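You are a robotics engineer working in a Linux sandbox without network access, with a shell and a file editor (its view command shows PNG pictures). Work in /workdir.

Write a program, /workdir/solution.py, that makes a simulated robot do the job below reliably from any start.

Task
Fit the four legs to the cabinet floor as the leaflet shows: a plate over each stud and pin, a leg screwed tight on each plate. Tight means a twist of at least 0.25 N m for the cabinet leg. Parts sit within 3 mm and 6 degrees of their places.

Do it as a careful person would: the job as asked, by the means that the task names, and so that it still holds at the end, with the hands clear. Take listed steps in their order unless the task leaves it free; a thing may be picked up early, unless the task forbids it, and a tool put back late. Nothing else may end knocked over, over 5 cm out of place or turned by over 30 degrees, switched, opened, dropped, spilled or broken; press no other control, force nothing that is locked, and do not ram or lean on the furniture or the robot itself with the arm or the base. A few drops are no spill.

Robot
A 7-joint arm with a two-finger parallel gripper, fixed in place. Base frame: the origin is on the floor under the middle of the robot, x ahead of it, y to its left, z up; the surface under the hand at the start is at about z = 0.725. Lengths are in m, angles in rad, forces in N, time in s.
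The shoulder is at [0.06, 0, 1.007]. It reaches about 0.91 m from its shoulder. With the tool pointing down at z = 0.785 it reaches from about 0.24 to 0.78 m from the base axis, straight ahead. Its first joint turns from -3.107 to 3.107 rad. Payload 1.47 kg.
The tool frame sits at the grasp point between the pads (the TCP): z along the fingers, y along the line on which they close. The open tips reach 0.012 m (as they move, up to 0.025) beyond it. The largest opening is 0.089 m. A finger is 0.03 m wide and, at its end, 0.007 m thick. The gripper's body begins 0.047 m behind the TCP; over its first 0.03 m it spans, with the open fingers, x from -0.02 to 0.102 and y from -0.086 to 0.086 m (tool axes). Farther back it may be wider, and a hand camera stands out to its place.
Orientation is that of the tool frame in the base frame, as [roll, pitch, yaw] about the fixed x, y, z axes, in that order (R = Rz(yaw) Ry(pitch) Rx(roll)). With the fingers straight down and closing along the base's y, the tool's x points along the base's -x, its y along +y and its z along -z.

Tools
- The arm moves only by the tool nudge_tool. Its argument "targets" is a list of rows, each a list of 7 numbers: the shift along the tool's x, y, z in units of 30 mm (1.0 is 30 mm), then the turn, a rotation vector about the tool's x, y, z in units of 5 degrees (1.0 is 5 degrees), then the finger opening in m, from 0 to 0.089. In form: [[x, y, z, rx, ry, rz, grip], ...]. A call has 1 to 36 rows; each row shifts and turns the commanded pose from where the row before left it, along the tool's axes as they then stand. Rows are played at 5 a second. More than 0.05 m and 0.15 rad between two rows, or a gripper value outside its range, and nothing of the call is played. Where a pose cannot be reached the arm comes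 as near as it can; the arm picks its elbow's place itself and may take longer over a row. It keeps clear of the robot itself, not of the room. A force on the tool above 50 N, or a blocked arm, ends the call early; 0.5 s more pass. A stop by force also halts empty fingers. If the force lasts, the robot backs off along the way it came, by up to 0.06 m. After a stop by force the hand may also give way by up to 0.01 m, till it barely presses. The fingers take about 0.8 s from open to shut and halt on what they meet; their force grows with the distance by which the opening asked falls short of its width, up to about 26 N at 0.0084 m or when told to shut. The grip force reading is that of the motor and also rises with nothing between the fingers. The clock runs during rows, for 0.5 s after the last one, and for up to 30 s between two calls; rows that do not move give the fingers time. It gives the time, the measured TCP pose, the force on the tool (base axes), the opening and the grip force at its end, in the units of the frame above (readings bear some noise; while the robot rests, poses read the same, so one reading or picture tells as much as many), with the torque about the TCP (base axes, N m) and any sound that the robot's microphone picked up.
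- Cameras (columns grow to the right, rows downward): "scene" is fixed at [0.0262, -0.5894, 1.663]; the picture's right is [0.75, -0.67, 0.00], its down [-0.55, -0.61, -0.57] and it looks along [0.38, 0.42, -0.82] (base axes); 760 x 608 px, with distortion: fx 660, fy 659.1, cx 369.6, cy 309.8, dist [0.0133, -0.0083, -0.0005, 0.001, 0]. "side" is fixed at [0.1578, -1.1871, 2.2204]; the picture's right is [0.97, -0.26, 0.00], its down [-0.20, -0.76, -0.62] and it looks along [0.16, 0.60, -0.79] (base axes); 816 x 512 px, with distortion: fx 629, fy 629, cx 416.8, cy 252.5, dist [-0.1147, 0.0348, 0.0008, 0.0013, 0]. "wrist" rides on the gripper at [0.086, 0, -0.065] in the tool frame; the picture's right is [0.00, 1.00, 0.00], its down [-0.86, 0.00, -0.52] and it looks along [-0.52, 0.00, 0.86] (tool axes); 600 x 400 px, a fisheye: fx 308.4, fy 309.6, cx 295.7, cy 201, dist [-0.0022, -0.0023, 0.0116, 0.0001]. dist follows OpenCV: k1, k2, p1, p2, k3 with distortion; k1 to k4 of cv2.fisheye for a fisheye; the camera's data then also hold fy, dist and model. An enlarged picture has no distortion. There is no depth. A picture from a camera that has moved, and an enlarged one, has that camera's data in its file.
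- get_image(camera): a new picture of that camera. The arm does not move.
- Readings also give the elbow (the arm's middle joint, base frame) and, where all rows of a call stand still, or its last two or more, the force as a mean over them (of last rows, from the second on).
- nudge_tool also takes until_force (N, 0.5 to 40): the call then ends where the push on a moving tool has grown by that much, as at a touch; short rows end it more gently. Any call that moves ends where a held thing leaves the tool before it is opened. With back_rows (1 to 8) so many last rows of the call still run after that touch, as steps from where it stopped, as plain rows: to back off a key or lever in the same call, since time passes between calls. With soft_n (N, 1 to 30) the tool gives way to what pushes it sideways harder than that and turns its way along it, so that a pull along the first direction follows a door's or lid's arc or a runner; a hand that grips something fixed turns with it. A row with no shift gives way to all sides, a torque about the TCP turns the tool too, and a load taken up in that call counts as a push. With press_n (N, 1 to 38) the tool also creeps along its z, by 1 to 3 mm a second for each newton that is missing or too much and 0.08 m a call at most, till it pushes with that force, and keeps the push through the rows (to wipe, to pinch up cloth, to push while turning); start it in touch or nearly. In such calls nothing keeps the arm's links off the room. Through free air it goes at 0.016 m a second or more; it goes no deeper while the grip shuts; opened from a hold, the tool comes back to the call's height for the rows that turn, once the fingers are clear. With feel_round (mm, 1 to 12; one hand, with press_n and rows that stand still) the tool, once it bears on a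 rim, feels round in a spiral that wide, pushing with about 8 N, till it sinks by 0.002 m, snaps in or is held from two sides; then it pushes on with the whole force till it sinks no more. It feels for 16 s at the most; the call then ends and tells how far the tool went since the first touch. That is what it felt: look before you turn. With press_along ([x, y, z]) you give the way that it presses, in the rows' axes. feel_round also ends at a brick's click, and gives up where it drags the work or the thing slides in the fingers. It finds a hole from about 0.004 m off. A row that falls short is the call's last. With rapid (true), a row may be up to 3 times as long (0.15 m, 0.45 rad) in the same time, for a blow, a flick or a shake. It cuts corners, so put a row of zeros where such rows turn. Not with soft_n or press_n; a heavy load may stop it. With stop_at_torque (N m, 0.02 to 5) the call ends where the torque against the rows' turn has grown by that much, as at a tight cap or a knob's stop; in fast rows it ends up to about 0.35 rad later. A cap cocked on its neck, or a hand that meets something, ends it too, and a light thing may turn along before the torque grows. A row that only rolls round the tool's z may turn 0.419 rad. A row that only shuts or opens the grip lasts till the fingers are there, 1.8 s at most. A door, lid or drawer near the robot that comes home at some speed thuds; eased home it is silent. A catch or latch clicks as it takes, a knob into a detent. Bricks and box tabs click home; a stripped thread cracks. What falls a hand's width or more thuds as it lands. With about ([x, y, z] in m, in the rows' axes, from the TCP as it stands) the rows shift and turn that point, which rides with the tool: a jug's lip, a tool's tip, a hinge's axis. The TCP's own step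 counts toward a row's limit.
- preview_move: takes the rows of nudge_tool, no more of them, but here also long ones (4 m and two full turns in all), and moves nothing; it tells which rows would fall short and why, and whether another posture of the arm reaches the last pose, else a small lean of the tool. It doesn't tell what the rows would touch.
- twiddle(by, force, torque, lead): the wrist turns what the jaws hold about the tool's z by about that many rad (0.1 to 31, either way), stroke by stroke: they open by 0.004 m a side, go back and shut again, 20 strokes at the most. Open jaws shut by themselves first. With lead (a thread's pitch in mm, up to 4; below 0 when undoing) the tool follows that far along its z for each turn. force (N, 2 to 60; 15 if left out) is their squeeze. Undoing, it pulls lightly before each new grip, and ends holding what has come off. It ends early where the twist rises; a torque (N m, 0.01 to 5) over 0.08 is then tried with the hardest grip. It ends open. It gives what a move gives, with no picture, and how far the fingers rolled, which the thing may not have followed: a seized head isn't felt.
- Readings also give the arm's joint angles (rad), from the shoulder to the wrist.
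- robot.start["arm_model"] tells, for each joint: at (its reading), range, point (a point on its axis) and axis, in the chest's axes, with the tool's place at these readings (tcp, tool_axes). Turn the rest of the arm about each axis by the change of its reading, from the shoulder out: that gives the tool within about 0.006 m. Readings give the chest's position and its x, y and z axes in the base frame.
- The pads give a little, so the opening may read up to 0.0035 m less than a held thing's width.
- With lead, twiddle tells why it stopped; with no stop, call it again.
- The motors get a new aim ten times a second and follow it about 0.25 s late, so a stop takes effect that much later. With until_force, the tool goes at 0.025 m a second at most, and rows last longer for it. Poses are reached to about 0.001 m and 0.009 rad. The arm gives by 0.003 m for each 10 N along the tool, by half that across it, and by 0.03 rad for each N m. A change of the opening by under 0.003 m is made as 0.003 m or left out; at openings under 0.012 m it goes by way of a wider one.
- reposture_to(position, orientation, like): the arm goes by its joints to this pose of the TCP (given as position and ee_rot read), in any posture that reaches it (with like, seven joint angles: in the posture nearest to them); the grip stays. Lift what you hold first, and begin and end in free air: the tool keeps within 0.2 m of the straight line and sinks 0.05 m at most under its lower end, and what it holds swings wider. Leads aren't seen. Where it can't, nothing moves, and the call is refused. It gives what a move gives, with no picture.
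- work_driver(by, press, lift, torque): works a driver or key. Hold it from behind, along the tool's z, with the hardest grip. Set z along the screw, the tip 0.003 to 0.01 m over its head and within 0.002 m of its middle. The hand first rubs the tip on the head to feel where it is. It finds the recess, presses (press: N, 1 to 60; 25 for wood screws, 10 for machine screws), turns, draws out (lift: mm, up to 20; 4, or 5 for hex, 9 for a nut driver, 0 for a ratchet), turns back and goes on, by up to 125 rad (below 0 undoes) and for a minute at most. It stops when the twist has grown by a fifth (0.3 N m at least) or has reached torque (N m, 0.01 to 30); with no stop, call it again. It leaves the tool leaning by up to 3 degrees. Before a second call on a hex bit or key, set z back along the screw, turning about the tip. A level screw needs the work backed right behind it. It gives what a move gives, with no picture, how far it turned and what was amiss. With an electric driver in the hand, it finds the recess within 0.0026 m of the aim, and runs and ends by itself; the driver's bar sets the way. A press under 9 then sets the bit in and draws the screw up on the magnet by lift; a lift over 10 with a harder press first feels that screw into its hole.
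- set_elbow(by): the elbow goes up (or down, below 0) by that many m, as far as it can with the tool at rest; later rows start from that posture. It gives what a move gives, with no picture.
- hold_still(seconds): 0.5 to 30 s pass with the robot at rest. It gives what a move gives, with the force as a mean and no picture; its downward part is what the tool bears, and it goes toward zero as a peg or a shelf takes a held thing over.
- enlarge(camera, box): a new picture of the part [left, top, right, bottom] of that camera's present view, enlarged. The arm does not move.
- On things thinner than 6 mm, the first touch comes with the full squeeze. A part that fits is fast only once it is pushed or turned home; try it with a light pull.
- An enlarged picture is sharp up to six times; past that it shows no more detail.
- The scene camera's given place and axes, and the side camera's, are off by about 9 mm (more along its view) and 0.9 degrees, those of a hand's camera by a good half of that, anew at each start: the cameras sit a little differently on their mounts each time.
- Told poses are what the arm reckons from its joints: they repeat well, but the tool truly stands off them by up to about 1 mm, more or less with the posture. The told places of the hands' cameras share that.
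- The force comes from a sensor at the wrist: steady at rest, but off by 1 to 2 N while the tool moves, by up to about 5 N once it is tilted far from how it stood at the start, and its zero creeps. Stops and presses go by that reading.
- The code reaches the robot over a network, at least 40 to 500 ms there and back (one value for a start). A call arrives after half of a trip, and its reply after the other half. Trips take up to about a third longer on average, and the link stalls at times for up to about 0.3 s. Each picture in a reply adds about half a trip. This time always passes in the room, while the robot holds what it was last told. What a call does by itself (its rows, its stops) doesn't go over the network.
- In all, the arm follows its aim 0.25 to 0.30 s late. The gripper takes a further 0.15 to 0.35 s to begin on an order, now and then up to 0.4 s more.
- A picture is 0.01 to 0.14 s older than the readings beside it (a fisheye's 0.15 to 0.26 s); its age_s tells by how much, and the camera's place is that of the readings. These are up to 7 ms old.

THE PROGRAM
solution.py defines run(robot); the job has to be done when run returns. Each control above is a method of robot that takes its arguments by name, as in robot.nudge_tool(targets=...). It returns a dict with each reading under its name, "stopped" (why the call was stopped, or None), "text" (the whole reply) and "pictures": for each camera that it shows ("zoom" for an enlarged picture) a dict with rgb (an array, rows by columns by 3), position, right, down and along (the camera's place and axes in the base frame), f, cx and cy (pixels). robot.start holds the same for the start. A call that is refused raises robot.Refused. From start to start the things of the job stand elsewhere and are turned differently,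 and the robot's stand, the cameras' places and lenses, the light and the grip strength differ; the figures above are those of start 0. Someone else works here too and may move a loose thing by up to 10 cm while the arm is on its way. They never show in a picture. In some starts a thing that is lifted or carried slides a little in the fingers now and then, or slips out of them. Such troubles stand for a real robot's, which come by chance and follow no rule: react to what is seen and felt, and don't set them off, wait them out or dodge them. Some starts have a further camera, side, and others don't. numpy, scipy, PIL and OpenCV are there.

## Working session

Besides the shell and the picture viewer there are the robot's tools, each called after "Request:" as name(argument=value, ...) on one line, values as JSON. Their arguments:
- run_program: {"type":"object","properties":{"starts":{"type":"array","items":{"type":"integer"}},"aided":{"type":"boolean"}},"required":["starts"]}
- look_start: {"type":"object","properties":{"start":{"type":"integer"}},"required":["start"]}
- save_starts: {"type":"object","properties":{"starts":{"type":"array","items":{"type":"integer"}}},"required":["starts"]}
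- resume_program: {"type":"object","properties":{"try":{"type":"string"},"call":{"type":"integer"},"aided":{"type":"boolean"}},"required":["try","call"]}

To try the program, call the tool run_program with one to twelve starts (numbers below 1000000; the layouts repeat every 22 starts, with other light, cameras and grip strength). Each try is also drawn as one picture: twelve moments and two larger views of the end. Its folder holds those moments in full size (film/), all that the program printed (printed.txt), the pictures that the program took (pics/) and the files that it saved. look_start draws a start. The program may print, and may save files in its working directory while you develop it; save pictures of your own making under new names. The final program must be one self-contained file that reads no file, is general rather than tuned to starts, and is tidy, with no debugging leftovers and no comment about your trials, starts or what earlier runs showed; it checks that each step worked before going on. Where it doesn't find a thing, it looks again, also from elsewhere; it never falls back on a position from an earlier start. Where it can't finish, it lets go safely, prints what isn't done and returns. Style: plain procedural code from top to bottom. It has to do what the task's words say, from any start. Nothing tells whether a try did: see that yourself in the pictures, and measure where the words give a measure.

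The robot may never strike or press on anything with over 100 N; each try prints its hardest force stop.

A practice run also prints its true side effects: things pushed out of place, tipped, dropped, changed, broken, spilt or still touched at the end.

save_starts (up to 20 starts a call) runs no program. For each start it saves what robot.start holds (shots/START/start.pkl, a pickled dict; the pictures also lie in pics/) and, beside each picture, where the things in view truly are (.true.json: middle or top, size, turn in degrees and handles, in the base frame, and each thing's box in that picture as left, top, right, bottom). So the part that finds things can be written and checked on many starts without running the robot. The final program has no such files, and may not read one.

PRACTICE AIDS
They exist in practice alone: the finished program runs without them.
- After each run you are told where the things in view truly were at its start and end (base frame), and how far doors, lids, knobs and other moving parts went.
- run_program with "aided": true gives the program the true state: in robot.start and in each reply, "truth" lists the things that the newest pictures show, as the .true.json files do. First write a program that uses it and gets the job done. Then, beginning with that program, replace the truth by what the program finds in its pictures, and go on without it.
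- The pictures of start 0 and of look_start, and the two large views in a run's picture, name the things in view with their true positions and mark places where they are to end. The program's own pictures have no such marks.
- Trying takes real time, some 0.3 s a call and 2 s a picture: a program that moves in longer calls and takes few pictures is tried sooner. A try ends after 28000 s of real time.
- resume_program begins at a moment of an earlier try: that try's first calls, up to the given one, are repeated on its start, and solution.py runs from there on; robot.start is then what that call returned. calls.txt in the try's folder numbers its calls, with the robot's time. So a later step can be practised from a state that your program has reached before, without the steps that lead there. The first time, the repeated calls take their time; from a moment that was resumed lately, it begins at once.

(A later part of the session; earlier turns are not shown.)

```bash
cd /workdir/dev; cat p7_*.py
```

```text
# ---------------------------------------------------------------- looking round

WELL_SEEN = 0.45
SURVEYS = [[(0.52, 0.47, azimuth) for azimuth in (0.8, 0.27, -0.27, -0.8)],
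           [(0.38, 0.4, azimuth) for azimuth in (-0.9, -0.3, 0.3, 0.9)],
           [(0.68, 0.42, azimuth) for azimuth in (0.75, 0.45, -0.45, -0.75)]]


def try_travel(goal):
    try:
        travel(goal)
    except Mishap:
        return False
    return True


def survey_views(stops):
    views = []
    for reach, distance, azimuth in stops:
        spot = np.r_[S["shoulder"][:2], TABLE_HEIGHT] + reach * heading(azimuth)
        if try_travel(looking_at(spot, distance, azimuth, 0.545)):
            views.append(snapshot())
    return views


def missing(kind):
    return len(open_stations(kind)) - sum(part["kind"] == kind for part in S["loose"])


def survey(views):
    """Find everything in the views; look from more places, then closer, till all parts are made out."""
    further = SURVEYS[1:]
    while not note_things(views) and further:
        views = views + survey_views(further.pop(0))
    for part in S["loose"]:
        if may_lean(part) or part["score"] < WELL_SEEN or S["failures"] > 3:
            look_closer(part)
    S["loose"] = [part for part in S["loose"] if part["score"] > 0]
    for kind in filter(missing, KINDS if views else ()):
        part = stray_part(views, kind)
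        if part and look_closer(part):
            S["loose"].append(part)


def may_lean(part):
    """Whether the part is so near to something else that it may be propped up on it."""
    points = to_world(part["pose"], part_points(part["kind"]))
    points = np.vstack([points, (points + centre(part)) / 2])
    return clearance(points + 0.008 * UP, part).min() < 0.005


def look_closer(part):
    """Take two close-ups of a part and note how it lies.  False if they don't show it.

    A part that was only poorly seen before then loses its score.
    """
    spot, views = centre(part), []
    for distance, yaw, lean in (0.24, 0, 0.3), (0.24, 0, 0.85), (0.3, 0.8, 0.9), (0.3, -0.8, 0.9), (0.3, 0, 0.545):
        if len(views) < 2 and try_travel(looking_at(spot, distance, bearing(spot - S["shoulder"]) + yaw, lean)):
            views.append(clear_of_fixtures(close_up(spot, 0.2)))
    if len(views) < 2:
        return False
    seen = fit_any_way(views, part)
    if seen["score"] > 0.33:
        part.update(seen)
    elif part["score"] < WELL_SEEN:
        part["score"] = 0.0
    return seen["score"] > 0.33


def find_fixtures(views):
    if not views:
        return False
    if "wood" not in S:
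        learn_wood(views)
    panel, leaflet = find_panel(views), find_leaflet(views)
    if panel is None or leaflet is None:
        return False
    S.update(panel=panel, leaflet=leaflet)
    return True


def note_things(views):
    """Keep the best seen parts, as many as are left to fit.  True if all of them are well seen.

    A leg that stands on a stud only needs tightening.
    """
    if not find_fixtures(views):
        return False
    for index in open_stations("leg"):
        if ("plate", index) in S["fitted"] and leg_on_stud(views, index):
            note_started(index)
    S["loose"] = []
    for part in find_parts(views):
        if missing(part["kind"]) > 0:
            S["loose"].append(part)
    note_table_top()
    return not any(map(missing, KINDS)) and all(part["score"] > WELL_SEEN for part in S["loose"])


def note_started(index):
    S["fitted"].append(("leg", index))
    S["slack"].append(index)


def note_table_top():
    """Keep the stretch between the things as they were first found: it is surely table."""
    if "table top" not in S:
        points = [centre(part) for part in S["loose"] if part["score"] > WELL_SEEN]
        points += list(to_world(S["panel"], SHAPES["panel"][1][0]))
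        S["table top"] = cv2.convexHull(np.float32(points)[:, :2].copy())


def see_station(view, guess, reach):
    """The bare stud and pin near the guess; None if they aren't there."""
    pose, found = fit([view], "station", slide_to_edges(view, "station", guess, reach),
                      LEVEL * (1, 1, 1, 1, 1, 0.25) + 0.5 * reach * np.r_[UP, 0, 0, 0] * (not S["mount"].any()), 0.001)
    return pose if found > 0.45 else None


def calibrate(index):
    """Look at one stud and pin from several sides to learn how the camera sits on the hand."""
    guess = station(index)
    outward = bearing(guess[0] - S["shoulder"])
    views, poses = [], []
    for distance, yaw, lean, aside in ((0.25, 0, 0.4, 0), (0.19, 0, 0, 0.07), (0.19, 0, 0, -0.07),
                                       (0.19, -1.9, 0, 0), (0.19, -0.6, 0.35, 0), (0.19, 1.9, 0, 0)):
        spot = middle("station", guess)
        tool = looking_at(spot, distance, outward + yaw, lean)
        travel(shifted(tool, aside * tool[1][:, 1]))
        view = close_up(spot, 0.11)
        pose = see_station(view, guess, 0.025)
        if pose is not None:
            views.append(view)
            poses.append(pose)
    if len(views) < 5:
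        return False
    for _ in range(2):
        pose, misfit = solve_mount(views, poses)
        views = [mounted(view) for view in views]
        poses = [fit([view], "station", pose, LEVEL + 0.005 * np.r_[UP, 0, 0, 0], 0.001)[0] for view in views]
    if misfit > 0.0016:
        S["mount"] = np.zeros(6)
    return S["mount"].any()


def get_to_know_the_table():
    """Find everything and calibrate the camera.  False if that fails."""
    for stops in SURVEYS + SURVEYS:
        views = survey_views(stops)
        if not find_fixtures(views):
            continue
        S["loose"] = find_parts(views)
        for index in sorted(range(4), key=lambda index: abs(gap(station(index)[0], S["shoulder"]) - 0.45))[:2]:
            try:
                if calibrate(index):
                    survey([mounted(view) for view in views])
                    return True
            except Mishap:
                get_clear()
    return False


# ---------------------------------------------------------------- taking and setting down

def let_go(opening):
    S["held"] = None
    set_grip(opening)


def look_at_part(part):
    """The part as it lies now, seen from where the hand hovers; None if it has been moved."""
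    view = clear_of_fixtures(snapshot())
    seen = judged([view], part["kind"], part["pose"], doubt=0.006)
    return seen if gap(centre(seen), centre(part)) < 0.012 and seen["score"] > WELL_SEEN else None


def reach_round(tool):
    """Lower the open fingers to the pose."""
    move(shifted(tool, UP * 0.06))
    if feel_to(shifted(tool, UP * 0.012), 7, 0.005) > 0.006 or abs(feel_to(tool, 7, 0.003)) > 0.0035:
        raise Mishap("the fingers met something")


def take(part, grasp):
    """Hover over the part, look once more, grip it and lift it."""
    S["grip"] = grasp["opening"]
    travel(shifted(grasp["tool"], UP * HOVER), grasp["joints"])
    seen = look_at_part(part)
    if seen is None:
        raise Mishap(f"a {part['kind']} isn't where it was")
    pose = compose(compose(seen["pose"], inverse(part["pose"])), grasp["pose"])
    if is_upright(part):
        pose = seen["pose"][0], grasp["pose"][1]
    reach_round(compose(pose, grasp["hold"]))
    for opening in grasp["width"] - 0.012, 0:
        if not -0.004 < set_grip(opening) - grasp["width"] < 0.007:
            let_go(grasp["opening"])
            raise Mishap(f"the fingers missed the {part['kind']}")
    S["loose"] = [other for other in S["loose"] if other is not part]
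    S["held"] = dict(kind=part["kind"], pose=compose(inverse(measured()), pose), width=grasp["width"])
    rise(0.06)


def look_in_hand():
    """Measure how the held part sits between the fingers.  False if it can't be made out."""
    kind, last = S["held"]["kind"], S["held"]["pose"]
    view = close_up(to_world(measured(), middle(kind, last)), 0.13)
    local = dict(view, eye=compose(inverse(view["tool"]), view["eye"]))
    leeway = np.array([0.01, 0.001, 0.01, 0.05, 0.3, 0.1])
    last = shifted(last, -HELD_SIGHT_OFFSET)
    pose, found = fit([local], kind, last, leeway, 0.002)
    if found < 0.6:
        slides = grid((-0.008, 0, 0.008), [0], (-0.006, 0, 0.006), [0], (-0.3, -0.15, 0, 0.15, 0.3), [0])
        fits = [fit([local], kind, nudged(last, PAD_DEPTH * UP, slide), leeway, 0.004) for slide in slides]
        pose, found = max(fits, key=lambda result: result[1])
    if found > 0.45:
        S["held"]["pose"] = shifted(pose, HELD_SIGHT_OFFSET)
    return found > 0.45


def tool_for(pose):
    """The tool pose that brings the held part to this pose; a leg may be rolled as it comes."""
    held = S["held"]["pose"]
    if S["held"]["kind"] == "leg":
        pose = pose[0], aligned(S["aim"][1] @ held[1], pose[1][:, 2])
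    return compose(pose, inverse(held))


def set_down(place):
    """Carry the held part to a free place and leave it there."""
    kind, width = S["held"]["kind"], S["held"]["width"]
    travel(shifted(place["tool"], UP * 0.06), place["joints"])
    look_in_hand()
    tool = tool_for(place["pose"])
    move(shifted(tool, UP * 0.06))
    if (feel_to(shifted(tool, UP * 0.008), 6, 0.005) > 0.006
            or feel_to(shifted(tool, -UP * 0.008), 3, 0.001) > 0.016):
        raise Mishap(f"the {kind} met something above the table")
    let_go(width + 0.02)
    S["loose"].append(dict(kind=kind, pose=place["pose"], score=1.0))
    rise(HOVER)


# ---------------------------------------------------------------- mounting

def see_seat(kind, index):
    """Where exactly the held part belongs at this station."""
    guess = station(index)
    view = close_up(middle("station", guess), 0.12)
    view = behind(view, kind, compose(view["tool"], S["held"]["pose"]))
    if kind == "plate":
        pose = see_station(view, guess, 0.014)
    else:
        plate = judged([view], "plate", slide_to_edges(view, "plate", guess, 0.014), doubt=0.002)
        pose, found = fit([view], "stud", plate["pose"], LEVEL * (0.1, 0.1, 0, 0, 0, 0), 0.0008)
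        pose = pose if plate["score"] > 0.4 and found > 0.4 else None
    if pose is None:
        raise Mishap(f"the place for the {kind} doesn't look as it should")
    S["panel"] = shifted(S["panel"], pose[0] - guess[0])
    return shifted(pose, UP * PLATE_THICKNESS * (kind == "leg"))


def sits_well():
    """Whether the held part can be mounted as it sits between the fingers."""
    place, axes = S["held"]["pose"]
    if S["held"]["kind"] == "plate":
        return axes[2, 2] < -0.95 and 0.016 < place[2] < 0.038
    foot = place + LEG_LENGTH * axes[:, 2]
    return axes[2, 2] < -0.97 and abs(foot[0]) < 0.015 and foot[2] < 0.015


def centre_over(pose, height):
    """Bring the held part to this height over the pose, till the readings show it centred."""
    tool = tool_for(pose)
    for drop in np.linspace(0.003, 0, 7):
        move(shifted(tool, UP * (height + drop)), 0.01)
        if gap(compose(measured(), S["held"]["pose"])[0], pose[0]) < 0.0005:
            return


def is_caught():
    """Pull lightly at the held leg: its thread holds it once it has caught."""
    return feel_to(shifted(S["aim"], UP * 0.008), 3, 0.0007) < -0.004


def slip_on(place):
    """Put the held part over the stud and lower it as far as it goes."""
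    kind, index = S["held"]["kind"], place["station"]
    stud = STUD_HEIGHT - PLATE_THICKNESS * (kind == "leg")
    beside = side_view(place)
    if beside is None:
        raise Mishap("there is no room to look at the stud")
    travel(beside, place["joints"])
    for aside in [0 * X] + [0.0014 * heading(np.radians(angle)) for angle in (180, 0, 120, 300, 240, 60)]:
        pose = shifted(see_seat(kind, index), beside[1] @ aside * (1, 1, 0))
        move(shifted(tool_for(pose), UP * (stud + 0.018)))
        if not (look_in_hand() and sits_well()):
            raise Mishap(f"the {kind} sits badly in the fingers")
        move(shifted(tool_for(pose), UP * (stud + 0.012)))
        centre_over(pose, stud + 0.003)
        tool = tool_for(pose)
        left = feel_to(shifted(tool, -UP * 0.004), 7, 0.001) - 0.004
        if is_caught() if kind == "leg" else left < 0.0045:
            return
        move(shifted(tool, UP * (stud + 0.018)), 0.005)
        look_in_hand()
        move(beside)
    raise Mishap(f"the {kind} didn't go over the stud")


def see_fitted(kind, index):
    """The pose of the part on this station's stud; None if none is seen there."""
    guess = seat(kind, index)
    view = close_up(middle(kind, guess), 0.16)
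    if kind == "leg":
        seen = judged([view], kind, shifted(guess, UP * 0.002), ANY_WAY * (1, 1, 1, 0, 0, 0), 0.004)
        return seen["pose"] if seen["score"] > 0.35 and gap(seen["pose"][0], guess[0]) < 0.012 else None
    seen = judged([view], kind, guess, ANY_WAY, 0.002)
    stud, found = fit([view], "stud", seen["pose"], LEVEL * (0.1, 0.1, 0, 0, 0, 0), 0.001)
    return seen["pose"] if seen["score"] > 0.4 and found > 0.4 and gap(stud[0], seen["pose"][0]) < 0.0015 else None


def check_seated(kind, index):
    """Lift the hand off the part and look whether it sits right down in its place."""
    rise(0.05)
    move(shifted(S["aim"], -0.035 * S["aim"][1][:, 0] * (kind == "leg")))
    pose, wanted = see_fitted(kind, index), seat(kind, index)
    if pose is None or pose[0][2] > wanted[0][2] + 0.0025 or angle_between(pose[1], wanted[1]) > 0.07:
        raise Mishap(f"the {kind} doesn't sit right")
    S["failures"] = 0
    print(f"A {kind} is fitted at corner {index + 1}.")


def screw_tight(index):
    """Turn the leg between the open fingers down its thread till it turns no more at the torque."""
    for _ in range(6):
        reply = call("twiddle", by=31, force=25, torque=TORQUE, lead=THREAD_PITCH_MM)
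        S["grip"] = min(reply["opening"], WIDE_OPEN)
        if "rose to the torque" in (reply["stopped"] or "") and reply["fingers rolled"] < 0.5:
            check_seated("leg", index)
            S["slack"].remove(index)
            return
    raise Mishap("the leg doesn't get tight")


def mount(place):
    """Fit the held part to its station and check that it sits."""
    held, index = S["held"], place["station"]
    slip_on(place)
    let_go(held["width"] + 0.02)
    if held["kind"] == "plate":
        check_seated("plate", index)
        S["fitted"].append(("plate", index))
        return
    note_started(index)
    bore = compose(measured(), held["pose"])[0]
    for _ in range(2):
        move((bore + UP * FOOT_GRIP, aligned(S["aim"][1], -UP)), 0.005)
    screw_tight(index)


def return_to_leg(index):
    """Bring the open fingers back round a leg that stands on its stud, and tighten it."""
    foot = seat("leg", index)[0] + UP * FOOT_GRIP
    spins = np.arange(0, 2 * np.pi, np.pi / 4)
    options = within_reach([dict(tool=(foot, turn(UP * spin) @ DOWN), cost=0) for spin in spins], HOVER)
    if not options:
        raise Mishap("the leg is out of reach")
    S["grip"], (foot, axes) = 0.074, options[0]["tool"]
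    travel((foot + UP * 0.055 - 0.035 * axes[:, 0], axes), options[0]["joints"])
    pose = see_fitted("leg", index)
    if pose is None:
        S["slack"].remove(index)
        S["fitted"].remove(("leg", index))
        raise Mishap("the leg isn't on its stud")
    reach_round((pose[0] + UP * FOOT_GRIP, axes))
    screw_tight(index)


# ---------------------------------------------------------------- the job

def next_move(kind):
    """The part to handle now, with its grasp and its destination."""
    def urgency(part):
        return not is_upright(part), min(gap(centre(part), station(index)[0]) for index in range(4))

    aims = ("station", "lying") if kind == "plate" else ("station", "upright", "lying")
    parts = sorted((part for part in S["loose"] if part["kind"] == kind), key=urgency)
    first = S["failures"] // 3 % max(1, len(parts))
    for part in parts[first:] + parts[:first]:
        plan = plan_for(part, aims, part)
        if plan:
            return part, *plan
    for plan in filter(None, map(plan_to_make_room, parts)):
        return plan
    raise Mishap(f"no {kind} can be seen and taken")


def put_back():
    """Leave the held part on a free place."""
    kind, pose, width = (S["held"][key] for key in ("kind", "pose", "width"))
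    part = dict(kind=kind, pose=compose(measured(), pose))
    if kind == "leg" and not is_upright(part):
        pose = pose[0], with_x_toward(pose[1][:, 2], UP)
    grasp = dict(hold=inverse(pose), width=width)
    for place in places_for(part, grasp, "upright" if is_upright(part) else "lying", None)[:60:15]:
        try:
            return set_down(place)
        except Mishap:
            if not S["held"]:
                return
            rise(0.06)
    feel_to(shifted(S["aim"], -UP * 0.2), 4, 0.003)
    let_go(width + 0.02)


def get_clear():
    """Free the hand and lift it off the work."""
    for _ in range(3):
        try:
            if S["held"]:
                rise(0.03)
                put_back()
            if S["grip"] == 0:
                set_grip(S["reply"]["opening"] + 0.016)
            rise(np.clip(TABLE_HEIGHT + 0.22 - S["aim"][0][2], 0.0, 0.15))
            set_grip(WIDE_OPEN)
            return
        except Mishap:
            continue


def next_step():
    """Tighten a leg that was left slack, or else move or fit one part, plates before legs."""
    if S["slack"]:
        return_to_leg(S["slack"][0])
        return
    part, grasp, place = next_move("plate" if open_stations("plate") else "leg")
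    take(part, grasp)
    if place["aim"] == "station":
        mount(place)
    else:
        set_down(place)


def left_to_do():
    return ([f"corner {index + 1} has no {kind}" for kind in KINDS for index in open_stations(kind)]
            + [f"the leg at corner {index + 1} isn't known to be tight" for index in S["slack"]])


def work():
    """Go on till all is fitted; after a mishap get clear and look round first."""
    upset = False
    for _ in range(80):
        if not left_to_do() or S["failures"] > 12:
            return
        try:
            if upset:
                get_clear()
                survey(survey_views(SURVEYS[0]))
            next_step()
            upset = False
        except (Mishap, S["robot"].Refused, ValueError, cv2.error) as mishap:
            print(f"Trouble: {mishap}.")
            S["failures"] += 1
            upset = True


def run(robot):
    S.clear()
    S.update(robot=robot, reply=robot.start, grip=WIDE_OPEN, mount=np.zeros(6), held=None,
             loose=[], fitted=[], slack=[], failures=0)
    S["aim"] = measured()
    read_arm(robot.start)
    try:
        if get_to_know_the_table():
            work()
    finally:
        get_clear()
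        print("Not done: " + "; ".join(left_to_do()) + "." if left_to_do() else "All four legs are fitted and tight.")
```

```bash
cd /workdir/dev; cat p3_cam.py p5_find.py
```

```text
# ---------------------------------------------------------------- the hand camera

def mounted(view):
    """The view, with the camera put where the calibration says that it sits on the hand."""
    correction = S["mount"][:3], turn(S["mount"][3:])
    return dict(view, eye=compose(view["told"], correction))


def view_of(picture):
    axes = Rotation.from_matrix(np.c_[picture["right"], picture["down"], picture["along"]])
    told = np.array(picture["position"], float), axes.as_matrix()
    view = dict(picture, told=told, tool=compose(told, inverse((CAMERA_PLACE, CAMERA_AXES))))
    return prepared(mounted(view))


def project(view, points):
    """Pixels at which points of the base frame show."""
    ray = to_local(view["eye"], points)
    if view.get("model") == "fisheye":
        radius = np.hypot(ray[..., :1], ray[..., 1:2]) + 1e-9
        angle = np.arctan2(radius, ray[..., 2:])
        flat = ray[..., :2] / radius * angle * np.polyval([*view["dist"][::-1], 1], angle ** 2)
    else:
        flat = ray[..., :2] / np.maximum(ray[..., 2:], 0.005)
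    return flat * (view["f"], view.get("fy", view["f"])) + (view["cx"], view["cy"])


def sample(image, pixels):
    """The image's values at a table of pixels; zero outside it."""
    return cv2.remap(image, np.clip(pixels, -9999, 9999).astype(np.float32), None, cv2.INTER_LINEAR)


def snapshot():
    return view_of(S["robot"].get_image(camera="wrist")["pictures"]["wrist"])


def close_up(point, size):
    """An enlarged picture that shows a stretch of this size round the point."""
    lens = dict(S["robot"].start["pictures"]["wrist"])
    lens = mounted(dict(lens, told=compose(measured(), (CAMERA_PLACE, CAMERA_AXES))))
    corner = np.array(lens["rgb"].shape[1::-1])
    half = np.clip(lens["f"] * np.arctan(size / 2 / np.linalg.norm(point - lens["eye"][0])), 50, 190)
    pixel = np.clip(project(lens, point), half, corner - half)
    box = np.r_[pixel - half, pixel + half].astype(int).tolist()
    return view_of(S["robot"].enlarge(camera="wrist", box=box)["pictures"]["zoom"])


def looking_at(point, distance, yaw, lean):
    """The tool pose that puts the point in the picture's middle, the tool leaning toward yaw."""
    axes = turn(UP * yaw) @ turn(-Y * lean) @ DOWN
    return point - axes @ (CAMERA_PLACE + distance * CAMERA_AXES[:, 2]), axes


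# ---------------------------------------------------------------- finding things

CELL = 0.0025
WHOLE_TABLE = np.array([[0.1, -0.8], [1.15, 0.8]])
LEVEL = np.array([0.01, 0.01, 0, 0, 0, 0.2])
ANY_WAY = np.array([0.01, 0.01, 0.01, 0.2, 0.2, 0.2])


def ramp(values, start, end):
    return np.clip((values - start) / (end - start), 0, 1)


def likeness(view, kind):
    """How much each pixel looks like this kind of thing, judged against the table's wood."""
    if "likeness" not in view:
        grey = S["wood"] - view["tint"]
        wood = (view["free"] > 0) & (np.abs(grey - 0.04) < 0.16)
        light = view["shade"] - (np.median(view["shade"][wood]) if wood.any() else 5.0)
        view["likeness"] = {
            "plate": ramp(grey, 0.28, 0.38) * ramp(light, -0.85, -0.6) * ramp(light, 0.55, 0.35),
            "leg": ramp(grey, 0.17, 0.27) * ramp(light, -0.4, -0.65),
            "panel": ramp(grey, 0.03, 0.1) * ramp(grey, 0.28, 0.21) * ramp(light, -0.3, -0.1),
            "leaflet": ramp(grey, 0.21, 0.28) * ramp(light, 0.0, 0.2)}
    return view["likeness"][kind].astype(np.float32)


def map_points(area, height):
    return np.dstack(np.meshgrid(*(np.arange(*span, CELL) for span in area.T), [height], indexing="ij"))


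def top_view(views, images, points):
    """The images thrown onto a map's points and blended, steep views counting most; and its coverage."""
    total, weight = 0, 1e-9
    for view, image in zip(views, images):
        pixels = project(view, points)
        steep = np.maximum(unit_rows(view["eye"][0] - points)[..., 2], 0)
        share = sample(view["free"], pixels) * steep ** 6 * (steep > 0.35)
        total, weight = total + share * sample(image, pixels), weight + share
    return total / weight, weight > 1e-6


def stencil(solids, yaw, half):
    """The map cells round the origin that the solids cover when they are turned by yaw."""
    mask = np.zeros((2 * half + 1,) * 2, np.uint8)
    for solid in solids:
        cells = (solid @ turn(UP * yaw).T)[:, 1::-1] / CELL + half
        cv2.fillConvexPoly(mask, cv2.convexHull((cells * 16).astype(np.int32)), 1, shift=4)
    return mask


def peaks(scores, points, count):
    """The cells of the highest scores that lie well apart."""
    scores, cells = scores.copy(), []
    for _ in range(count):
        cells.append(np.unravel_index(scores.argmax(), scores.shape))
        scores[np.linalg.norm(points - points[cells[-1]], axis=2) < 0.035] = -1
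    return cells


def matches(views, kind, points, solids, yaws, count, unknown=()):
    """The best places for the solids' footprint in the top view, as (score up to 1, pose)."""
    image, known = top_view(views, [likeness(view, kind) for view in views], points)
    image = ((image - 0.5) * known).astype(np.float32)
    half = int(max(np.linalg.norm(solid[:, :2], axis=1).max() for solid in solids) / CELL) + 8
    best, which = np.full(image.shape, -1.0), np.zeros(image.shape)
    for yaw in yaws:
        inside = stencil(solids, yaw, half)
        around = cv2.dilate(inside, np.ones((11, 11), np.uint8)) - cv2.dilate(inside, np.ones((3, 3), np.uint8))
        around *= 1 - stencil(unknown, yaw, half)
        kernel = (inside / inside.sum() - around / around.sum()).astype(np.float32)
        score = cv2.filter2D(image, -1, kernel, borderType=cv2.BORDER_CONSTANT)
        which[score > best] = yaw
        best = np.maximum(best, score)
    return [(best[cell], (points[cell], turn(UP * which[cell]))) for cell in peaks(best, points, count)]


def learn_wood(views):
    """Note the table's tint in this light."""
    points = map_points(np.array([[0.3, -0.5], [0.8, 0.5]]), TABLE_HEIGHT)
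    tint, known = top_view(views, [view["tint"] for view in views], points)
    S["wood"] = np.percentile(tint[known], 70)


def find_leaflet(views):
    """The middle of the leaflet's lower edge, x pointing behind it; None if it isn't seen."""
    strip, rest = grid([0, 0.025], LEAFLET[0] * np.array([-0.5, 0.5]), [0]), grid([0.02, 0.1], [-0.3, 0.3], [0])
    score, pose = matches(views, "leaflet", map_points(WHOLE_TABLE, TABLE_HEIGHT), [strip],
                          np.arange(-1.2, 1.2, 0.03), 1, [rest])[0]
    return pose if score > 0.4 else None


def find_panel(views):
    """The middle of the panel's top, x along its length; None if it isn't seen."""
    score, pose = matches(views, "panel", map_points(WHOLE_TABLE, TABLE_HEIGHT + PANEL[2]), SHAPES["panel"][1],
                          np.arange(0, np.pi, 0.035), 1)[0]
    if score < 0.5:
        return None
    pose = fit(views, "panel", pose, LEVEL * (1, 1, 1, 1, 1, 0.2))[0]
    if "panel" in S and pose[1][:, 0] @ S["panel"][1][:, 0] < 0:
        pose = pose[0], pose[1] @ turn(UP * np.pi)
    return pose


def station(index):
    """Where a plate belongs: on its stud, the narrow end outward."""
    x, y = STUD_PLACES[index]
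    return compose(S["panel"], (np.array([x, y, 0]), turn(UP * np.pi * (x < 0))))


def floor_at(point):
    """The height of the table or the panel under the point."""
    return TABLE_HEIGHT + PANEL[2] * (np.abs(to_local(S["panel"], point)[:2]) < PANEL[:2] / 2).all()


def resting(kind, point, yaw, attitude="lying"):
    """The pose of a part that rests with its middle over the point."""
    tilt, height = (1.535, 0.0238) if attitude == "lying" else (0, LEG_LENGTH / 2)
    if kind == "plate":
        tilt, height = 0, PLATE_THICKNESS / 2
    axes = turn(UP * yaw) @ turn(Y * tilt)
    return np.r_[point[:2], floor_at(point) + height] - axes @ MIDDLE[kind], axes


def steepest(views, point, count):
    """The views that look most straight down on the point."""
    free = [view for view in views if sample(view["free"], project(view, point)[None, None])[0, 0]]
    return sorted(free, key=lambda view: unit(point - view["eye"][0])[2])[:count]


def judged(views, kind, pose, leeway=LEVEL, doubt=0.005):
    """A part fitted from this guess, with a score for its edges and its colour."""
    pose, found = fit(views, kind, pose, leeway, doubt)
    inside, around = [[]], [[]]
    for view in views:
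        alike = np.maximum(likeness(view, kind), 0.7 * likeness(view, "leg") * (kind == "plate"))
        millimetre = view["f"] * 0.001 / np.linalg.norm(pose[0] - view["eye"][0])
        core, near, far = (cover(view, solids_of(kind, pose), int(np.ceil(width * millimetre))) & view["free"]
                           for width in (0, 2, 8))
        inside.append(alike[core > 0])
        around.append(likeness(view, kind)[far > near])
    inside, around = (values.sum() / max(len(values), 1) for values in map(np.concatenate, (inside, around)))
    return dict(kind=kind, pose=pose, score=found * (inside - around))


def clear_of_fixtures(view):
    """The view without the leaflet and the fitted parts that might be taken for loose ones."""
    board = compose(S["leaflet"], (np.zeros(3), turn(Y * LEAFLET_LEAN)))
    sheet = to_world(board, grid([-0.003, 0.01], LEAFLET[0] * np.array([-0.51, 0.51]), [0, LEAFLET[1]]))
    view = dict(view, free=view["free"] & (1 - cover(view, [sheet], 0)))
    for kind, index in S["fitted"]:
        if open_stations(kind):
            view = behind(view, kind, seat(kind, index))
    return view


def seat(kind, index):
    """The pose of a plate or leg that is fitted to this station."""
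    return shifted(station(index), UP * PLATE_THICKNESS * (kind == "leg"))


def lying_guesses(views, kind):
    """Poses in which a lying part would match the top view."""
    height = PLATE_THICKNESS if kind == "plate" else 0.024
    points = map_points(WHOLE_TABLE, TABLE_HEIGHT + height)
    solids = solids_of(kind, resting(kind, np.zeros(3), 0.0))
    for score, (point, axes) in matches(views, kind, points, solids, np.arange(0, 2 * np.pi, np.pi / 12), 8):
        for view in steepest(views, point, 1) if score > 0.35 else []:
            ray = point - view["eye"][0]
            raised = point + ray * (floor_at(point) - TABLE_HEIGHT) / ray[2]
            yield from (resting(kind, raised, bearing(axes[:, 0]) + half_turn) for half_turn in (0, np.pi))


def standing_guesses(views):
    """Poses of upright legs at the places where something dark fills a leg's height."""
    images = [likeness(view, "leg") for view in views]
    maps = [map_points(WHOLE_TABLE, TABLE_HEIGHT + height) for height in (0.04, 0.065, 0.095)]
    filled = cv2.GaussianBlur(np.min([top_view(views, images, points)[0] for points in maps], 0), (0, 0), 4)
    spots = [maps[0][cell] for cell in peaks(filled, maps[0], 8) if filled[cell] > 0.3]
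    return [resting("leg", spot, 0.0, "upright") for spot in spots]


def leg_on_stud(views, index):
    """Whether the views show a leg that stands on this station's stud."""
    guess = shifted(seat("leg", index), UP * THREAD_LENGTH / 2)
    seen = judged(steepest(views, middle("leg", guess), 2), "leg", guess, doubt=0.008)
    return seen["score"] > 0.25 and gap(seen["pose"][0], guess[0]) < 0.012


def find_parts(views):
    """The loose plates and legs that the views show."""
    views = [clear_of_fixtures(view) for view in views]
    guesses = [(kind, pose) for kind in filter(open_stations, KINDS) for pose in lying_guesses(views, kind)]
    guesses += [("leg", pose) for pose in standing_guesses(views)]
    found = [judged(steepest(views, middle(kind, pose), 2), kind, pose, doubt=0.008) for kind, pose in guesses]
    parts = []
    for part in sorted(found, key=lambda part: -part["score"]):
        if part["score"] > 0.3 and all(gap(centre(part), centre(other)) > 0.035 for other in parts):
            parts.append(part)
    return parts


def stray_part(views, kind):
    """A guess at the strongest patch of this kind's colour that no known part accounts for, or None."""
    images = []
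    for view in map(clear_of_fixtures, views):
        for part in S["loose"]:
            view = behind(view, part["kind"], part["pose"])
        images.append(likeness(view, kind) * view["free"])
    corners = S["table top"][:, 0]
    points = map_points(np.array([corners.min(0) - 0.03, corners.max(0) + 0.03]), TABLE_HEIGHT + 0.035)
    image = cv2.GaussianBlur(top_view(views, images, points)[0], (0, 0), 7)
    cell = peaks(image, points, 1)[0]
    return dict(kind=kind, pose=resting(kind, points[cell], 0.0), score=0.0) if image[cell] > 0.25 else None


def patch_middle(views, kind, spot):
    """The point near the spot that lies in the middle of a patch of this kind's colour in each view."""
    def misfit(point):
        return np.r_[np.ravel([project(view, point) for view in views]) - pixels, 30 * (point - spot)]

    ball = 0.06 * Rotation.create_group("I").apply(unit(np.array([1.0, 2.0, 3.0])))
    for _ in range(3):
        patches = [cv2.moments(likeness(view, kind) ** 2 * (cover(view, [spot + ball], 0) & view["free"]))
                   for view in views]
        if min(patch["m00"] for patch in patches) > 100:
            pixels = [patch[moment] / patch["m00"] for patch in patches for moment in ("m10", "m01")]
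            spot = least_squares(misfit, spot, x_scale=0.01).x
    return spot


def free_guesses(views, kind, spot):
    """Of all attitudes about the spot, those whose outlines best follow the coloured patch's border."""
    attitudes = Rotation.from_quat(np.random.default_rng(0).normal(size=(6000, 4))).as_matrix()
    attitudes = attitudes[(attitudes[:, 2, 2] > 0) | (kind == "leg")]
    points = spot + (part_points(kind) - MIDDLE[kind]) @ attitudes.transpose(0, 2, 1)
    ways = ring(1, 0, 16)[:, :2]
    scores = -9.0 * (points[..., 2].min(1) < TABLE_HEIGHT - 0.01)
    for view in views:
        step = 0.003 * view["f"] / np.linalg.norm(spot - view["eye"][0])
        image = cv2.GaussianBlur(np.where(view["free"], likeness(view, kind), np.float32(0.5)), (0, 0), step)
        pixels = project(view, points)
        border = np.take_along_axis(pixels, (pixels @ ways.T).argmax(1)[..., None], 1)
        scores += (sample(image, border - step * ways) - sample(image, border + step * ways)).mean(1)
    return [(spot - axes @ MIDDLE[kind], axes) for axes in attitudes[np.argsort(-scores)[:12]]]


def yaw_of(part):
    return bearing(part["pose"][1][:, 0 if part["kind"] == "plate" else 2])


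def leaning_guesses(part):
    """Poses in which the part lies either way round where it is and leans, or stands upright."""
    kind, spot, yaw = part["kind"], centre(part), yaw_of(part)
    leans = [0 * X, 0.3 * Y, -0.3 * Y] + [roll * X for roll in (-0.55, -0.25, 0.25, 0.55)] * (kind == "plate")
    lying = [nudged(resting(kind, spot, yaw + half_turn), spot, np.r_[UP * lift, turn(UP * yaw) @ lean])
             for half_turn in (0, np.pi) for lean in leans for lift in (-0.002, 0.013)]
    return lying + [resting(kind, spot, yaw, "upright")] * (kind == "leg")


def fit_any_way(views, part):
    """The part fitted at any attitude; level again if that is how it comes out."""
    def improved(best, guesses, doubt):
        fits = [judged(views, kind, pose, ANY_WAY, doubt) for pose in guesses]
        return max([best] + fits, key=lambda seen: seen["score"])

    kind = part["kind"]
    guesses = leaning_guesses(part) + free_guesses(views, kind, patch_middle(views, kind, centre(part)))
    best = improved(dict(part, score=0.0), [part["pose"]] + guesses, 0.008)
    best = improved(best, leaning_guesses(best), 0.005)
    for jolts in np.random.default_rng(0).normal(size=(2, 16, 6)) * (0.003, 0.003, 0.003, 0.25, 0.25, 0):
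        best = improved(best, [nudged(best["pose"], centre(best), jolt) for jolt in jolts], 0.002)
    level = resting(kind, centre(best), yaw_of(best), "upright" if is_upright(best) else "lying")
    if np.linalg.norm(level[0] - best["pose"][0]) < 0.003 and level[1][:, 2] @ best["pose"][1][:, 2] > 0.997:
        return judged(views, kind, level, doubt=0.002)
    return best
```

```bash
cd /workdir/dev; cat t_moved.py; cat harness.py; cat t_plan.py; ls /tmp/m0.pkl /tmp/m1.pkl; ls /workdir/runs | tail -30
```

```text
import sys; args=sys.argv[1:]; sys.argv=['x','q']
from t_plan import *
import copy
def cases(s,n):
    rng=np.random.default_rng(s); setup(s); base=copy.deepcopy(S['loose'])
    for i in range(len(base)):
        k=0
        for _ in range(60):
            if k==n: break
            S['loose']=copy.deepcopy(base); part=S['loose'][i]; kind=part['kind']
            c=centre(part)+heading(rng.uniform(0,7))*rng.uniform(0.04,0.1); p=resting(kind,c,yaw_of(part)+rng.uniform(-1,1))
            if floor_at(c)<0.73 and clearance(to_world(p,part_points(kind))+0.02*UP,part).min()>0.012 and c[0]>0.3:
                part['pose']=p; k+=1
                S['loose']=[q for q in S['loose'] if q is part or q['kind']=='leg' and kind=='plate']
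                S['fitted']=[('plate',j) for j in range(4)] if kind=='leg' else []
                yield part
if __name__=='__main__':
    out=[]; tot={'plate':0,'leg':0}
    for s in map(int,args[1:]):
        for part in cases(s,5):
            kind=part['kind']; tot[kind]+=1; c=centre(part)
            if gap(c,S['shoulder'])<0.62 and distance_to('leaflet',S['leaflet'],c[None])[0]>0.13 and c[0]>0.36: continue
            try: next_move(kind)
            except Mishap:
                print(s,part_str(part),'reach %.2f'%gap(c,S['shoulder']),'leaflet',np.round(to_local(S['leaflet'],c)[:2],2),'grasps',len(usable_grasps(part,part)),flush=True)
                out.append((copy.deepcopy({k:v for k,v in S.items()}),kind))
    print(tot); pickle.dump(out,open(args[0],'wb'))
"""Development harness: runs the parts with logging to notes.txt."""
import sys,glob,time,pickle,traceback,os
os.environ['OMP_NUM_THREADS']='1'; os.environ['OPENBLAS_NUM_THREADS']='1'
sys.path.insert(0,'/workdir/dev')
import numpy as np, cv2
from rec import Rec
def source(): return ''.join(open(f).read() for f in sorted(glob.glob('/workdir/dev/p[0-9]_*.py')))
def main(robot,entry=None,src=None):
    cv2.setNumThreads(1)
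    src=src or source(); open('program.py','w').write(src); g={}; exec(compile(src,'program.py','exec'),g)
    log=open('notes.txt','w',buffering=1); S=g['S']; t0=time.time()
    robot=Rec(robot,log); np.set_printoptions(precision=1,suppress=True,linewidth=200)
    def note(*a): print(f'[{robot.n} {time.time()-t0:.0f}s]',*a,file=log)
    def P(p): return None if p is None else f"{p[0]*1000} rv{g['Rotation'].from_matrix(p[1]).as_rotvec(degrees=True)}"
    def wrap(name,after=None,before=None):
        f=g[name]
        def w(*a,**k):
            if before: before(*a,**k)
            t=time.process_time(); r=f(*a,**k)
            if after: note(name,after(r,*a,**k),f'cpu{time.process_time()-t:.1f}')
            return r
        g[name]=w
    def state():
        pickle.dump((robot.n,{k:v for k,v in S.items() if k not in('robot','reply')}),states); states.flush()
    states=open('states.pkl','wb'); last={}
    f0=g['fit']
    def fit(views,kind,*a,**k):
        r=f0(views,kind,*a,**k); last[kind]=r[1]; return r
    g['fit']=fit
    part=lambda p:p and f"{p['kind']} {g['middle'](p['kind'],p['pose'])*1000} ax{p['pose'][1][:,0 if p['kind']=='plate' else 2]*100} s{p.get('score',0):.2f}"
    wrap('calibrate',lambda r,i:f"{r} {S['mount']*1000}")
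    wrap('solve_mount',lambda r,*a:f"misfit {r[1]*1000:.2f} {P(r[0])}")
    wrap('survey',lambda r,*a:'panel '+str(P(S.get('panel')))+' leaflet '+str(P(S.get('leaflet')))+''.join('\n      '+part(p) for p in S['loose']))
    wrap('next_move',lambda r,k:f"{part(r[0])} -> {r[2]['aim']} {r[2].get('station','')} {r[2]['pose'][0]*1000} costs {r[1]['cost']:.1f} {r[2]['cost']:.1f} w{r[1]['width']} o{r[1]['opening']:.3f} z{r[1]['tool'][1][:,2]*100}",lambda k:state())
    wrap("look_closer",lambda r,p:f"{part(p)} {r} z{p['pose'][1][:,2]*100}")
    wrap('look_at_part',lambda r,p:f"{part(r)} found {last.get(p['kind'],0):.2f}")
    wrap('look_in_hand',lambda r:f"{r} {S['held']['pose'][0]*1000} x{S['held']['pose'][1][:,0]*100} z{S['held']['pose'][1][:,2]*100} found {last[S['held']['kind']]:.2f}")
    wrap('see_seat',lambda r,k,i:f"{P(r)} { {k:round(v,2) for k,v in last.items() if k in('station','stud','plate')} }")
    wrap('centre_over',lambda r,p,h:f"part off {(g['compose'](g['measured'](),S['held']['pose'])[0]-p[0])*1000} lag {(S['aim'][0]-g['measured']()[0])*1000}")
    wrap('feel_to',lambda r,p,*a,**k:f"left {r*1000:.1f} xy {(g['measured']()[0]-p[0])[:2]*1000} F{S['reply']['wrist_force']}")
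    wrap('see_fitted',lambda r,k,i:f"{None if r is None else (r[0]-g['seat'](k,i)[0])*1000} ang {0 if r is None else g['angle_between'](r[1],g['seat'](k,i)[1]):.3f} {last[k]:.2f}")
    for n in g.get('TRACE',['take','set_down','mount','put_back','get_clear','screw_tight','return_to_leg']): wrap(n,None,lambda *a,n=n,**k:(note('>',n),setattr(robot,'tag',n)))
    g['print']=lambda *a:(note('PRINT',*a),'is fitted at' in a[0] or print(f'[{robot.n}]',*a))
    try: entry(g,robot) if entry else g['run'](robot)
    except Exception: note(traceback.format_exc()); print(traceback.format_exc()[-700:])
    note('END')

def restore(g,robot,run,n):
    """Put S as it was at the last decision before call n of an earlier try."""
    states=[]
    with open(f'/workdir/runs/{run}/states.pkl','rb') as f:
        while True:
            try: states.append(pickle.load(f))
            except (EOFError,pickle.UnpicklingError): break
    S=g['S']; S['slack']=[]; S.update([x for x in states if x[0]<=n][-1][1]); S.update(robot=robot,reply=robot.start); S['aim']=g['measured']()
    from rec import load
    first=load(f'/workdir/runs/{run}')[0][2]
    robot.start=dict(robot.start,pictures=first['pictures'],arm_model=first['arm_model']); robot.n=n
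    return S


def drops(chance=0.45,most=5):
    """entry that lets go of the carried part now and then, to practise the recovery"""
    def entry(g,robot):
        S=g['S']; rng=np.random.default_rng(int(abs(robot.start['position'][0]*1e4+robot.start['position'][1]*1e5))+SEED); count={'plate':0,'leg':0}; travel=g['travel']; play=g['play']; inside=[False]
        def travel2(goal,joints=None):
            inside[0]=robot.tag=='mount' and bool(S['held']) and count[S['held']['kind']]<most/2 and rng.random()<chance
            try: travel(goal,joints)
            finally: inside[0]=False
        def play2(poses,**k):
            if not inside[0]: return play(poses,**k)
            inside[0]=False; kind=S['held']['kind']; count[kind]+=1
            near=[i for i,p in enumerate(poses) if (np.abs(g['to_local'](S['panel'],p[0])[:2])<g['PANEL'][:2]/2+0.025).all()] or [len(poses)-1]
            i=near[0] if rng.random()<0.4 else rng.choice(near); play(poses[:i+1])
            if i==len(poses)-1 or rng.random()<0.5: g['move'](g['shifted'](S['aim'],np.r_[rng.uniform(-0.015,0.015,2),0]+(0.05*S['aim'][1][:,0] if i==len(poses)-1 else 0)))
            S['held']=None; g['set_grip'](0.08); S['grip']=0; play([S['aim']]*3)
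            raise g['Mishap'](f'practice drop of a {kind}')
        g['travel']=travel2; g['play']=play2
        g['run'](robot)
    return entry
SEED=0


def faults(plan):
    """entry that upsets the mounting at chosen moments; plan maps (kind, nth mount) to a fault's name"""
    def entry(g,robot):
        S=g['S']; count={'plate':0,'leg':0}; now=[None]; rng=np.random.default_rng(int(abs(robot.start['position'][0]*1e4+robot.start['position'][1]*1e5))+SEED)
        mount,centre_over,screw,is_caught,check=(g[n] for n in('mount','centre_over','screw_tight','is_caught','check_seated'))
        def drop(why):
            now[0]=None; S['held']=None; g['set_grip'](0.08); S['grip']=0; g['play']([S['aim']]*3); raise g['Mishap']('practice: '+why)
        def mount2(place):
            k=S['held']['kind']; count[k]+=1; now[0]=plan.get((k,count[k])); return mount(place)
        def centre2(pose,height):
            centre_over(pose,height)
            if now[0]=='over': drop('let go over the stud')
            if now[0]=='off':
                g['move'](g['shifted'](S['aim'],0.003*g['heading'](rng.uniform(0,7))+0.006*g['UP'])); drop('let go beside the stud')
            if now[0]=='half':
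                g['move'](g['shifted'](S['aim'],-0.008*g['UP']),0.001); drop('let go half way down')
        def screw2(i):
            if now[0]=='slack': now[0]=None; raise g['Mishap']('practice: screwing broken off')
            return screw(i)
        def check2(k,i):
            if now[0]=='check': now[0]=None; raise g['Mishap']('practice: check failed')
            return check(k,i)
        g.update(mount=mount2,centre_over=centre2,screw_tight=screw2,check_seated=check2)
        g['run'](robot)
    return entry


def stud_drops(kind,n):
    """entry that lets go of parts of one kind on the way in over the stud, n times, and ends when that kind is fitted"""
    def entry(g,robot):
        S=g['S']; rng=np.random.default_rng(int(abs(robot.start['position'][0]*1e4+robot.start['position'][1]*1e5))+SEED); left=[n]; centre_over=g['centre_over']; todo=g['left_to_do']
        def centre2(pose,height):
            if S['held']['kind']!=kind or left[0]<=0 or rng.random()<0.15: return centre_over(pose,height)
            left[0]-=1; g['move'](g['shifted'](S['aim'],rng.uniform(0.002,0.03)*g['heading'](rng.uniform(0,7))+rng.uniform(0,0.008)*g['UP']))
            S['held']=None; g['set_grip'](0.08); S['grip']=0; g['play']([S['aim']]*3); S['failures']=-1; raise g['Mishap']('practice drop')
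        g['centre_over']=centre2
        if kind=='plate': g['left_to_do']=lambda:[x for x in todo() if 'plate' in x]
        else: g['left_to_do']=lambda:todo() if left[0]>0 or S['failures'] or len(S['loose'])!=len(g['open_stations']('leg')) else []
        g['run'](robot)
    return entry
from ds import *
import json,pickle
def layout(s):
    T={}
    for f in glob.glob(f'/workdir/shots/{s}/pics/*.true.json'):
        for t in json.load(open(f))['things']: T[(t['name'],tuple(t['centre']))]=t
    return list(T.values())
def setup(s,rng=None):
    st=pickle.load(open(f'/workdir/shots/{s}/start.pkl','rb')); S.clear(); read_arm(st); T=layout(s)
    S.update(reply=dict(st),failures=0,held=None,loose=[],fitted=[],slack=[],grip=0.0); S['aim']=measured()
    for t in T:
        k,p=true_pose(t)
        if k=='panel': S['panel']=p
        elif t['name']=='leaflet':
            R=turn(UP*np.radians((t['yaw']+180)%180-90)); S['leaflet']=(np.r_[t['centre'][:2],0.725]-0.093*R[:,0],R)
    for t in T:
        k,p=true_pose(t)
        if k in KINDS: S['loose'].append(dict(kind=k,pose=resting(k,middle(k,p),bearing(p[1][:,0 if k=='plate' else 2])),score=1))
    LF={2:(.7675,-.0225,-5.2),5:(.76,-.145,5.2),12:(.81,.0075,-1.7),17:(.78,.165,13.8)}
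    if s in LF: S['leaflet']=(np.r_[LF[s][:2],0.725],turn(UP*np.radians(LF[s][2])))
    if 'leaflet' not in S: S['leaflet']=(np.r_[S['panel'][0][:2],0.725]+0.3*X,np.eye(3))
    note_table_top()
    if rng is not None:
        for part in S['loose']:
            for _ in range(30):
                c=middle(part['kind'],part['pose'])+heading(rng.uniform(0,7))*rng.uniform(0,0.1); p=resting(part['kind'],c,rng.uniform(0,7))
                if floor_at(c)<0.73 and clearance(to_world(p,part_points(part['kind']))+0.011*UP,part).min()>0.008 and gap(c,S['shoulder'])<0.85 and c[0]>0.3: part['pose']=p; break
def jump(pose,q=None,check=True):
    if q is None: q=postures([pose])[0][0]
    q,ok=solve_joints(pose[0][None],pose[1][None],q[None]); h=0
    if check:
        w=route(pose,q[0]) if ok[0] else None
        if w is None: raise Mishap(f'no route {ok} from {S["aim"][0]} q {np.round(S["reply"]["joint angles"],2)} to {pose[0]} q {q[0].round(2)}')
        h=max(p[0][2] for p in w)
    S['aim']=pose; S['reply']['joint angles']=q[0]; return h
def dry(s,rng=None):
    setup(s,rng); out=[]; t0=time.time()
    jump(looking_at(np.array([0.06,0,0.725])+0.52*heading(-0.8),0.47,-0.8,0.545),check=False)
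    try:
        for _ in range(30):
            kind=next((k for k in KINDS if open_stations(k)),None)
            if not kind: break
            part,g,pl=next_move(kind); kind=part['kind']; S['reply']['opening']=g['opening']
            out.append(f"{kind[0]}>{pl['aim'][0]}({g['cost']:.1f},{pl['cost']:.1f}")
            jump(shifted(g['tool'],UP*HOVER),g['joints']); jump(shifted(g['tool'],UP*0.06),g['joints'],False)
            S['loose']=[p for p in S['loose'] if p is not part]; S['held']=dict(kind=kind,pose=inverse(g['hold'])); S['reply']['opening']=g['width']
            if pl['aim']=='station':
                h=jump(side_view(pl),pl['joints']); S['fitted'].append((kind,pl['station'])); jump(shifted(pl['tool'],UP*0.035),pl['joints'],False)
            else:
                h=jump(shifted(pl['tool'],UP*0.06),pl['joints']); S['loose'].append(dict(kind=kind,pose=pl['pose'],score=1)); jump(shifted(pl['tool'],UP*HOVER),pl['joints'],False)
            S['held']=None; out[-1]+=f",{h*100:.0f})"
    except Mishap as e: out.append(f'FAIL {e} {[(p["kind"],middle(p["kind"],p["pose"]).round(2).tolist()) for p in S["loose"]]}')
    return out,time.time()-t0
if __name__=='__main__':
    for s in map(int,sys.argv[2:]):
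        out,t=dry(s%20,np.random.default_rng(s) if s>=20 else None)
        if sys.argv[1]=='v': print(s,' '.join(out),f'{t:.0f}s',flush=True)
        else: print(s,' '.join(o if 'FAIL' in o else o[:3] for o in out),f'{t:.0f}s',flush=True)
/tmp/m0.pkl
/tmp/m1.pkl
017_start40
018_start40
019_start45
019_start50
019_start52
019_start55
020_start63
020_start66
020_start67
020_start68
020_start69
020_start70
020_start71
020_start72
020_start73
020_start74
020_start75
020_start76
021_start103
021_start105
021_start77
021_start78
021_start79
021_start80
021_start81
021_start82
021_start83
021_start84
021_start85
021_start99
```

```bash
cd /workdir/runs/021_start80; ls; ls film | head -30; cat printed.txt | head -30; sed -n 1,60p /workdir/dev/ds.py
```

```text
calls.txt
film
film.png
log.pkl
notes.txt
pics
printed.txt
program.py
solution.py
states.pkl
00_0s.png
01_57s.png
02_103s.png
03_184s.png
04_266s.png
05_424s.png
06_612s.png
07_918s.png
08_1082s.png
09_1354s.png
10_1597s.png
11_1875s.png
[50] Trouble: the fingers missed the plate.
[117] Trouble: no plate can be seen and taken.
[131] Trouble: no plate can be seen and taken.
[141] Trouble: no plate can be seen and taken.
[151] Trouble: no plate can be seen and taken.
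[192] Trouble: no plate can be seen and taken.
[236] Trouble: no plate can be seen and taken.
[278] Trouble: no plate can be seen and taken.
[324] Trouble: no plate can be seen and taken.
[366] Trouble: no plate can be seen and taken.
[412] Trouble: no plate can be seen and taken.
[455] Trouble: no plate can be seen and taken.
[496] Trouble: no plate can be seen and taken.
[537] Trouble: no plate can be seen and taken.
[539] Not done: corner 2 has no plate; corner 1 has no leg; corner 2 has no leg; corner 3 has no leg; corner 4 has no leg.
import sys,os; sys.path.insert(0,'/workdir/dev'); sys.path.insert(0,'/workdir')
from rec import load; from mont import mont
import glob, numpy as np, cv2, time
np.set_printoptions(precision=4,suppress=True,linewidth=200)
for _f in sorted(glob.glob('/workdir/dev/p[0-9]_*.py')): exec(compile(open(_f).read(),_f,'exec'),globals())
STARTS=[0,1,2,3,5,8,11,12,13,15,16,17]
def views(d):
    L=load(d); S.update(reply=L[0][2],mount=np.zeros(6),mount_error=0.005,table=0.725); read_arm(L[0][2]); out=[]
    for i,(n,kw,r,t) in enumerate(L):
        if 'position' in r: S['reply']=r
        if i and r['pictures'] and kw.get('camera')=='wrist':
            v=view_of(list(r['pictures'].values())[0]); v['tag']=t; v['truth']=r.get('truth'); v['n']=i; out.append(v)
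    return L,out
def true_pose(t):
    c=np.array(t['centre']); a=np.radians(t['yaw']); R=turn(UP*a)
    if 'plate' in t['name']: return 'plate',(c-R@MIDDLE['plate'],R)
    if 'panel' in t['name']: return 'panel',(np.r_[c[:2],0.743],R)
    if t['name']=='cabinet leg':
        R=R@turn(-Y*np.radians(t['tilt'])); return 'leg',(c-R@MIDDLE['leg'],R)
    return None,None
def draw(v,items,crop=None,gamma=0.7):
    im=(255*(v['rgb']/255)**gamma).astype(np.uint8)[...,::-1].copy(); k=2 if im.shape[0]<=600 else 1
    im=cv2.resize(im,None,fx=k,fy=k,interpolation=cv2.INTER_CUBIC); allp=[]
    for kind,pose in items:
        P,N,_=outline(v,kind,pose)
        if not len(P): continue
        px=(project(v,P)+0.5)*k-0.5; allp.append(px)
        for p in px: cv2.circle(im,(int(p[0]*16),int(p[1]*16)),20,(0,0,255),-1,cv2.LINE_AA,4)
    if crop and allp:
        px=np.vstack(allp); a=np.maximum(px.min(0)-crop,0).astype(int); b=(px.max(0)+crop).astype(int); im=im[a[1]:b[1],a[0]:b[0]]
    return im
def calib(V):
    W=[v for v in V if v['tag']=='stud']; poses=[]
    for v in W:
        k,P=true_pose([t for t in v['truth'] if 'panel' in t['name']][0])
        u=P[1][:,0]*np.sign(P[1][1,0]); w=np.cross(UP,u); w*=np.sign(w[0])
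        st=(P[0]-0.19*u-0.072*w,turn(UP*bearing(-u)))
        poses.append(fit([v],'station',slide_to_edges(v,'station',st,0.02),np.array([.005,.005,.01,0,0,0.05]),0.001)[0])
    p,e=solve_mount(W,poses); W=[mounted(v) for v in W]
    F=[fit([v],'station',p,np.array([.005,.005,.005,0,0,0.05]),0.001) for v in W]
    p,e=solve_mount(W,[f[0] for f in F]); S['mount_error']=0
    V[:]=[mounted(v) for v in V]
    return p,e,st,F
def report(parts,truth):
    out=[]; T=[true_pose(t) for t in truth]
    for p in parts:
        k,P=min([t for t in T if t[0]==p['kind']],key=lambda t:gap(middle(*t),middle(p['kind'],p['pose'])))
        d=(middle(k,p['pose'])-middle(k,P))*1000; ax=0 if k=='plate' else 2
        a=np.degrees(np.arccos(np.clip(P[1][:,ax]@p['pose'][1][:,ax],-1,1)))
        out.append(f"{k[0]} {p['score']:.2f}/{p.get('m',0):.2f} d{np.hypot(*d[:2]):.0f} a{a:.0f}")
    return ' | '.join(out)

import pickle
class Run:
    """Replay of a harness run: state and views at any call."""
    def __init__(s,d):
        if '/' not in d: d='/workdir/runs/'+d
        s.L=load(d); s.states=[]
        with open(d+'/states.pkl','rb') as f:
            while True:
```

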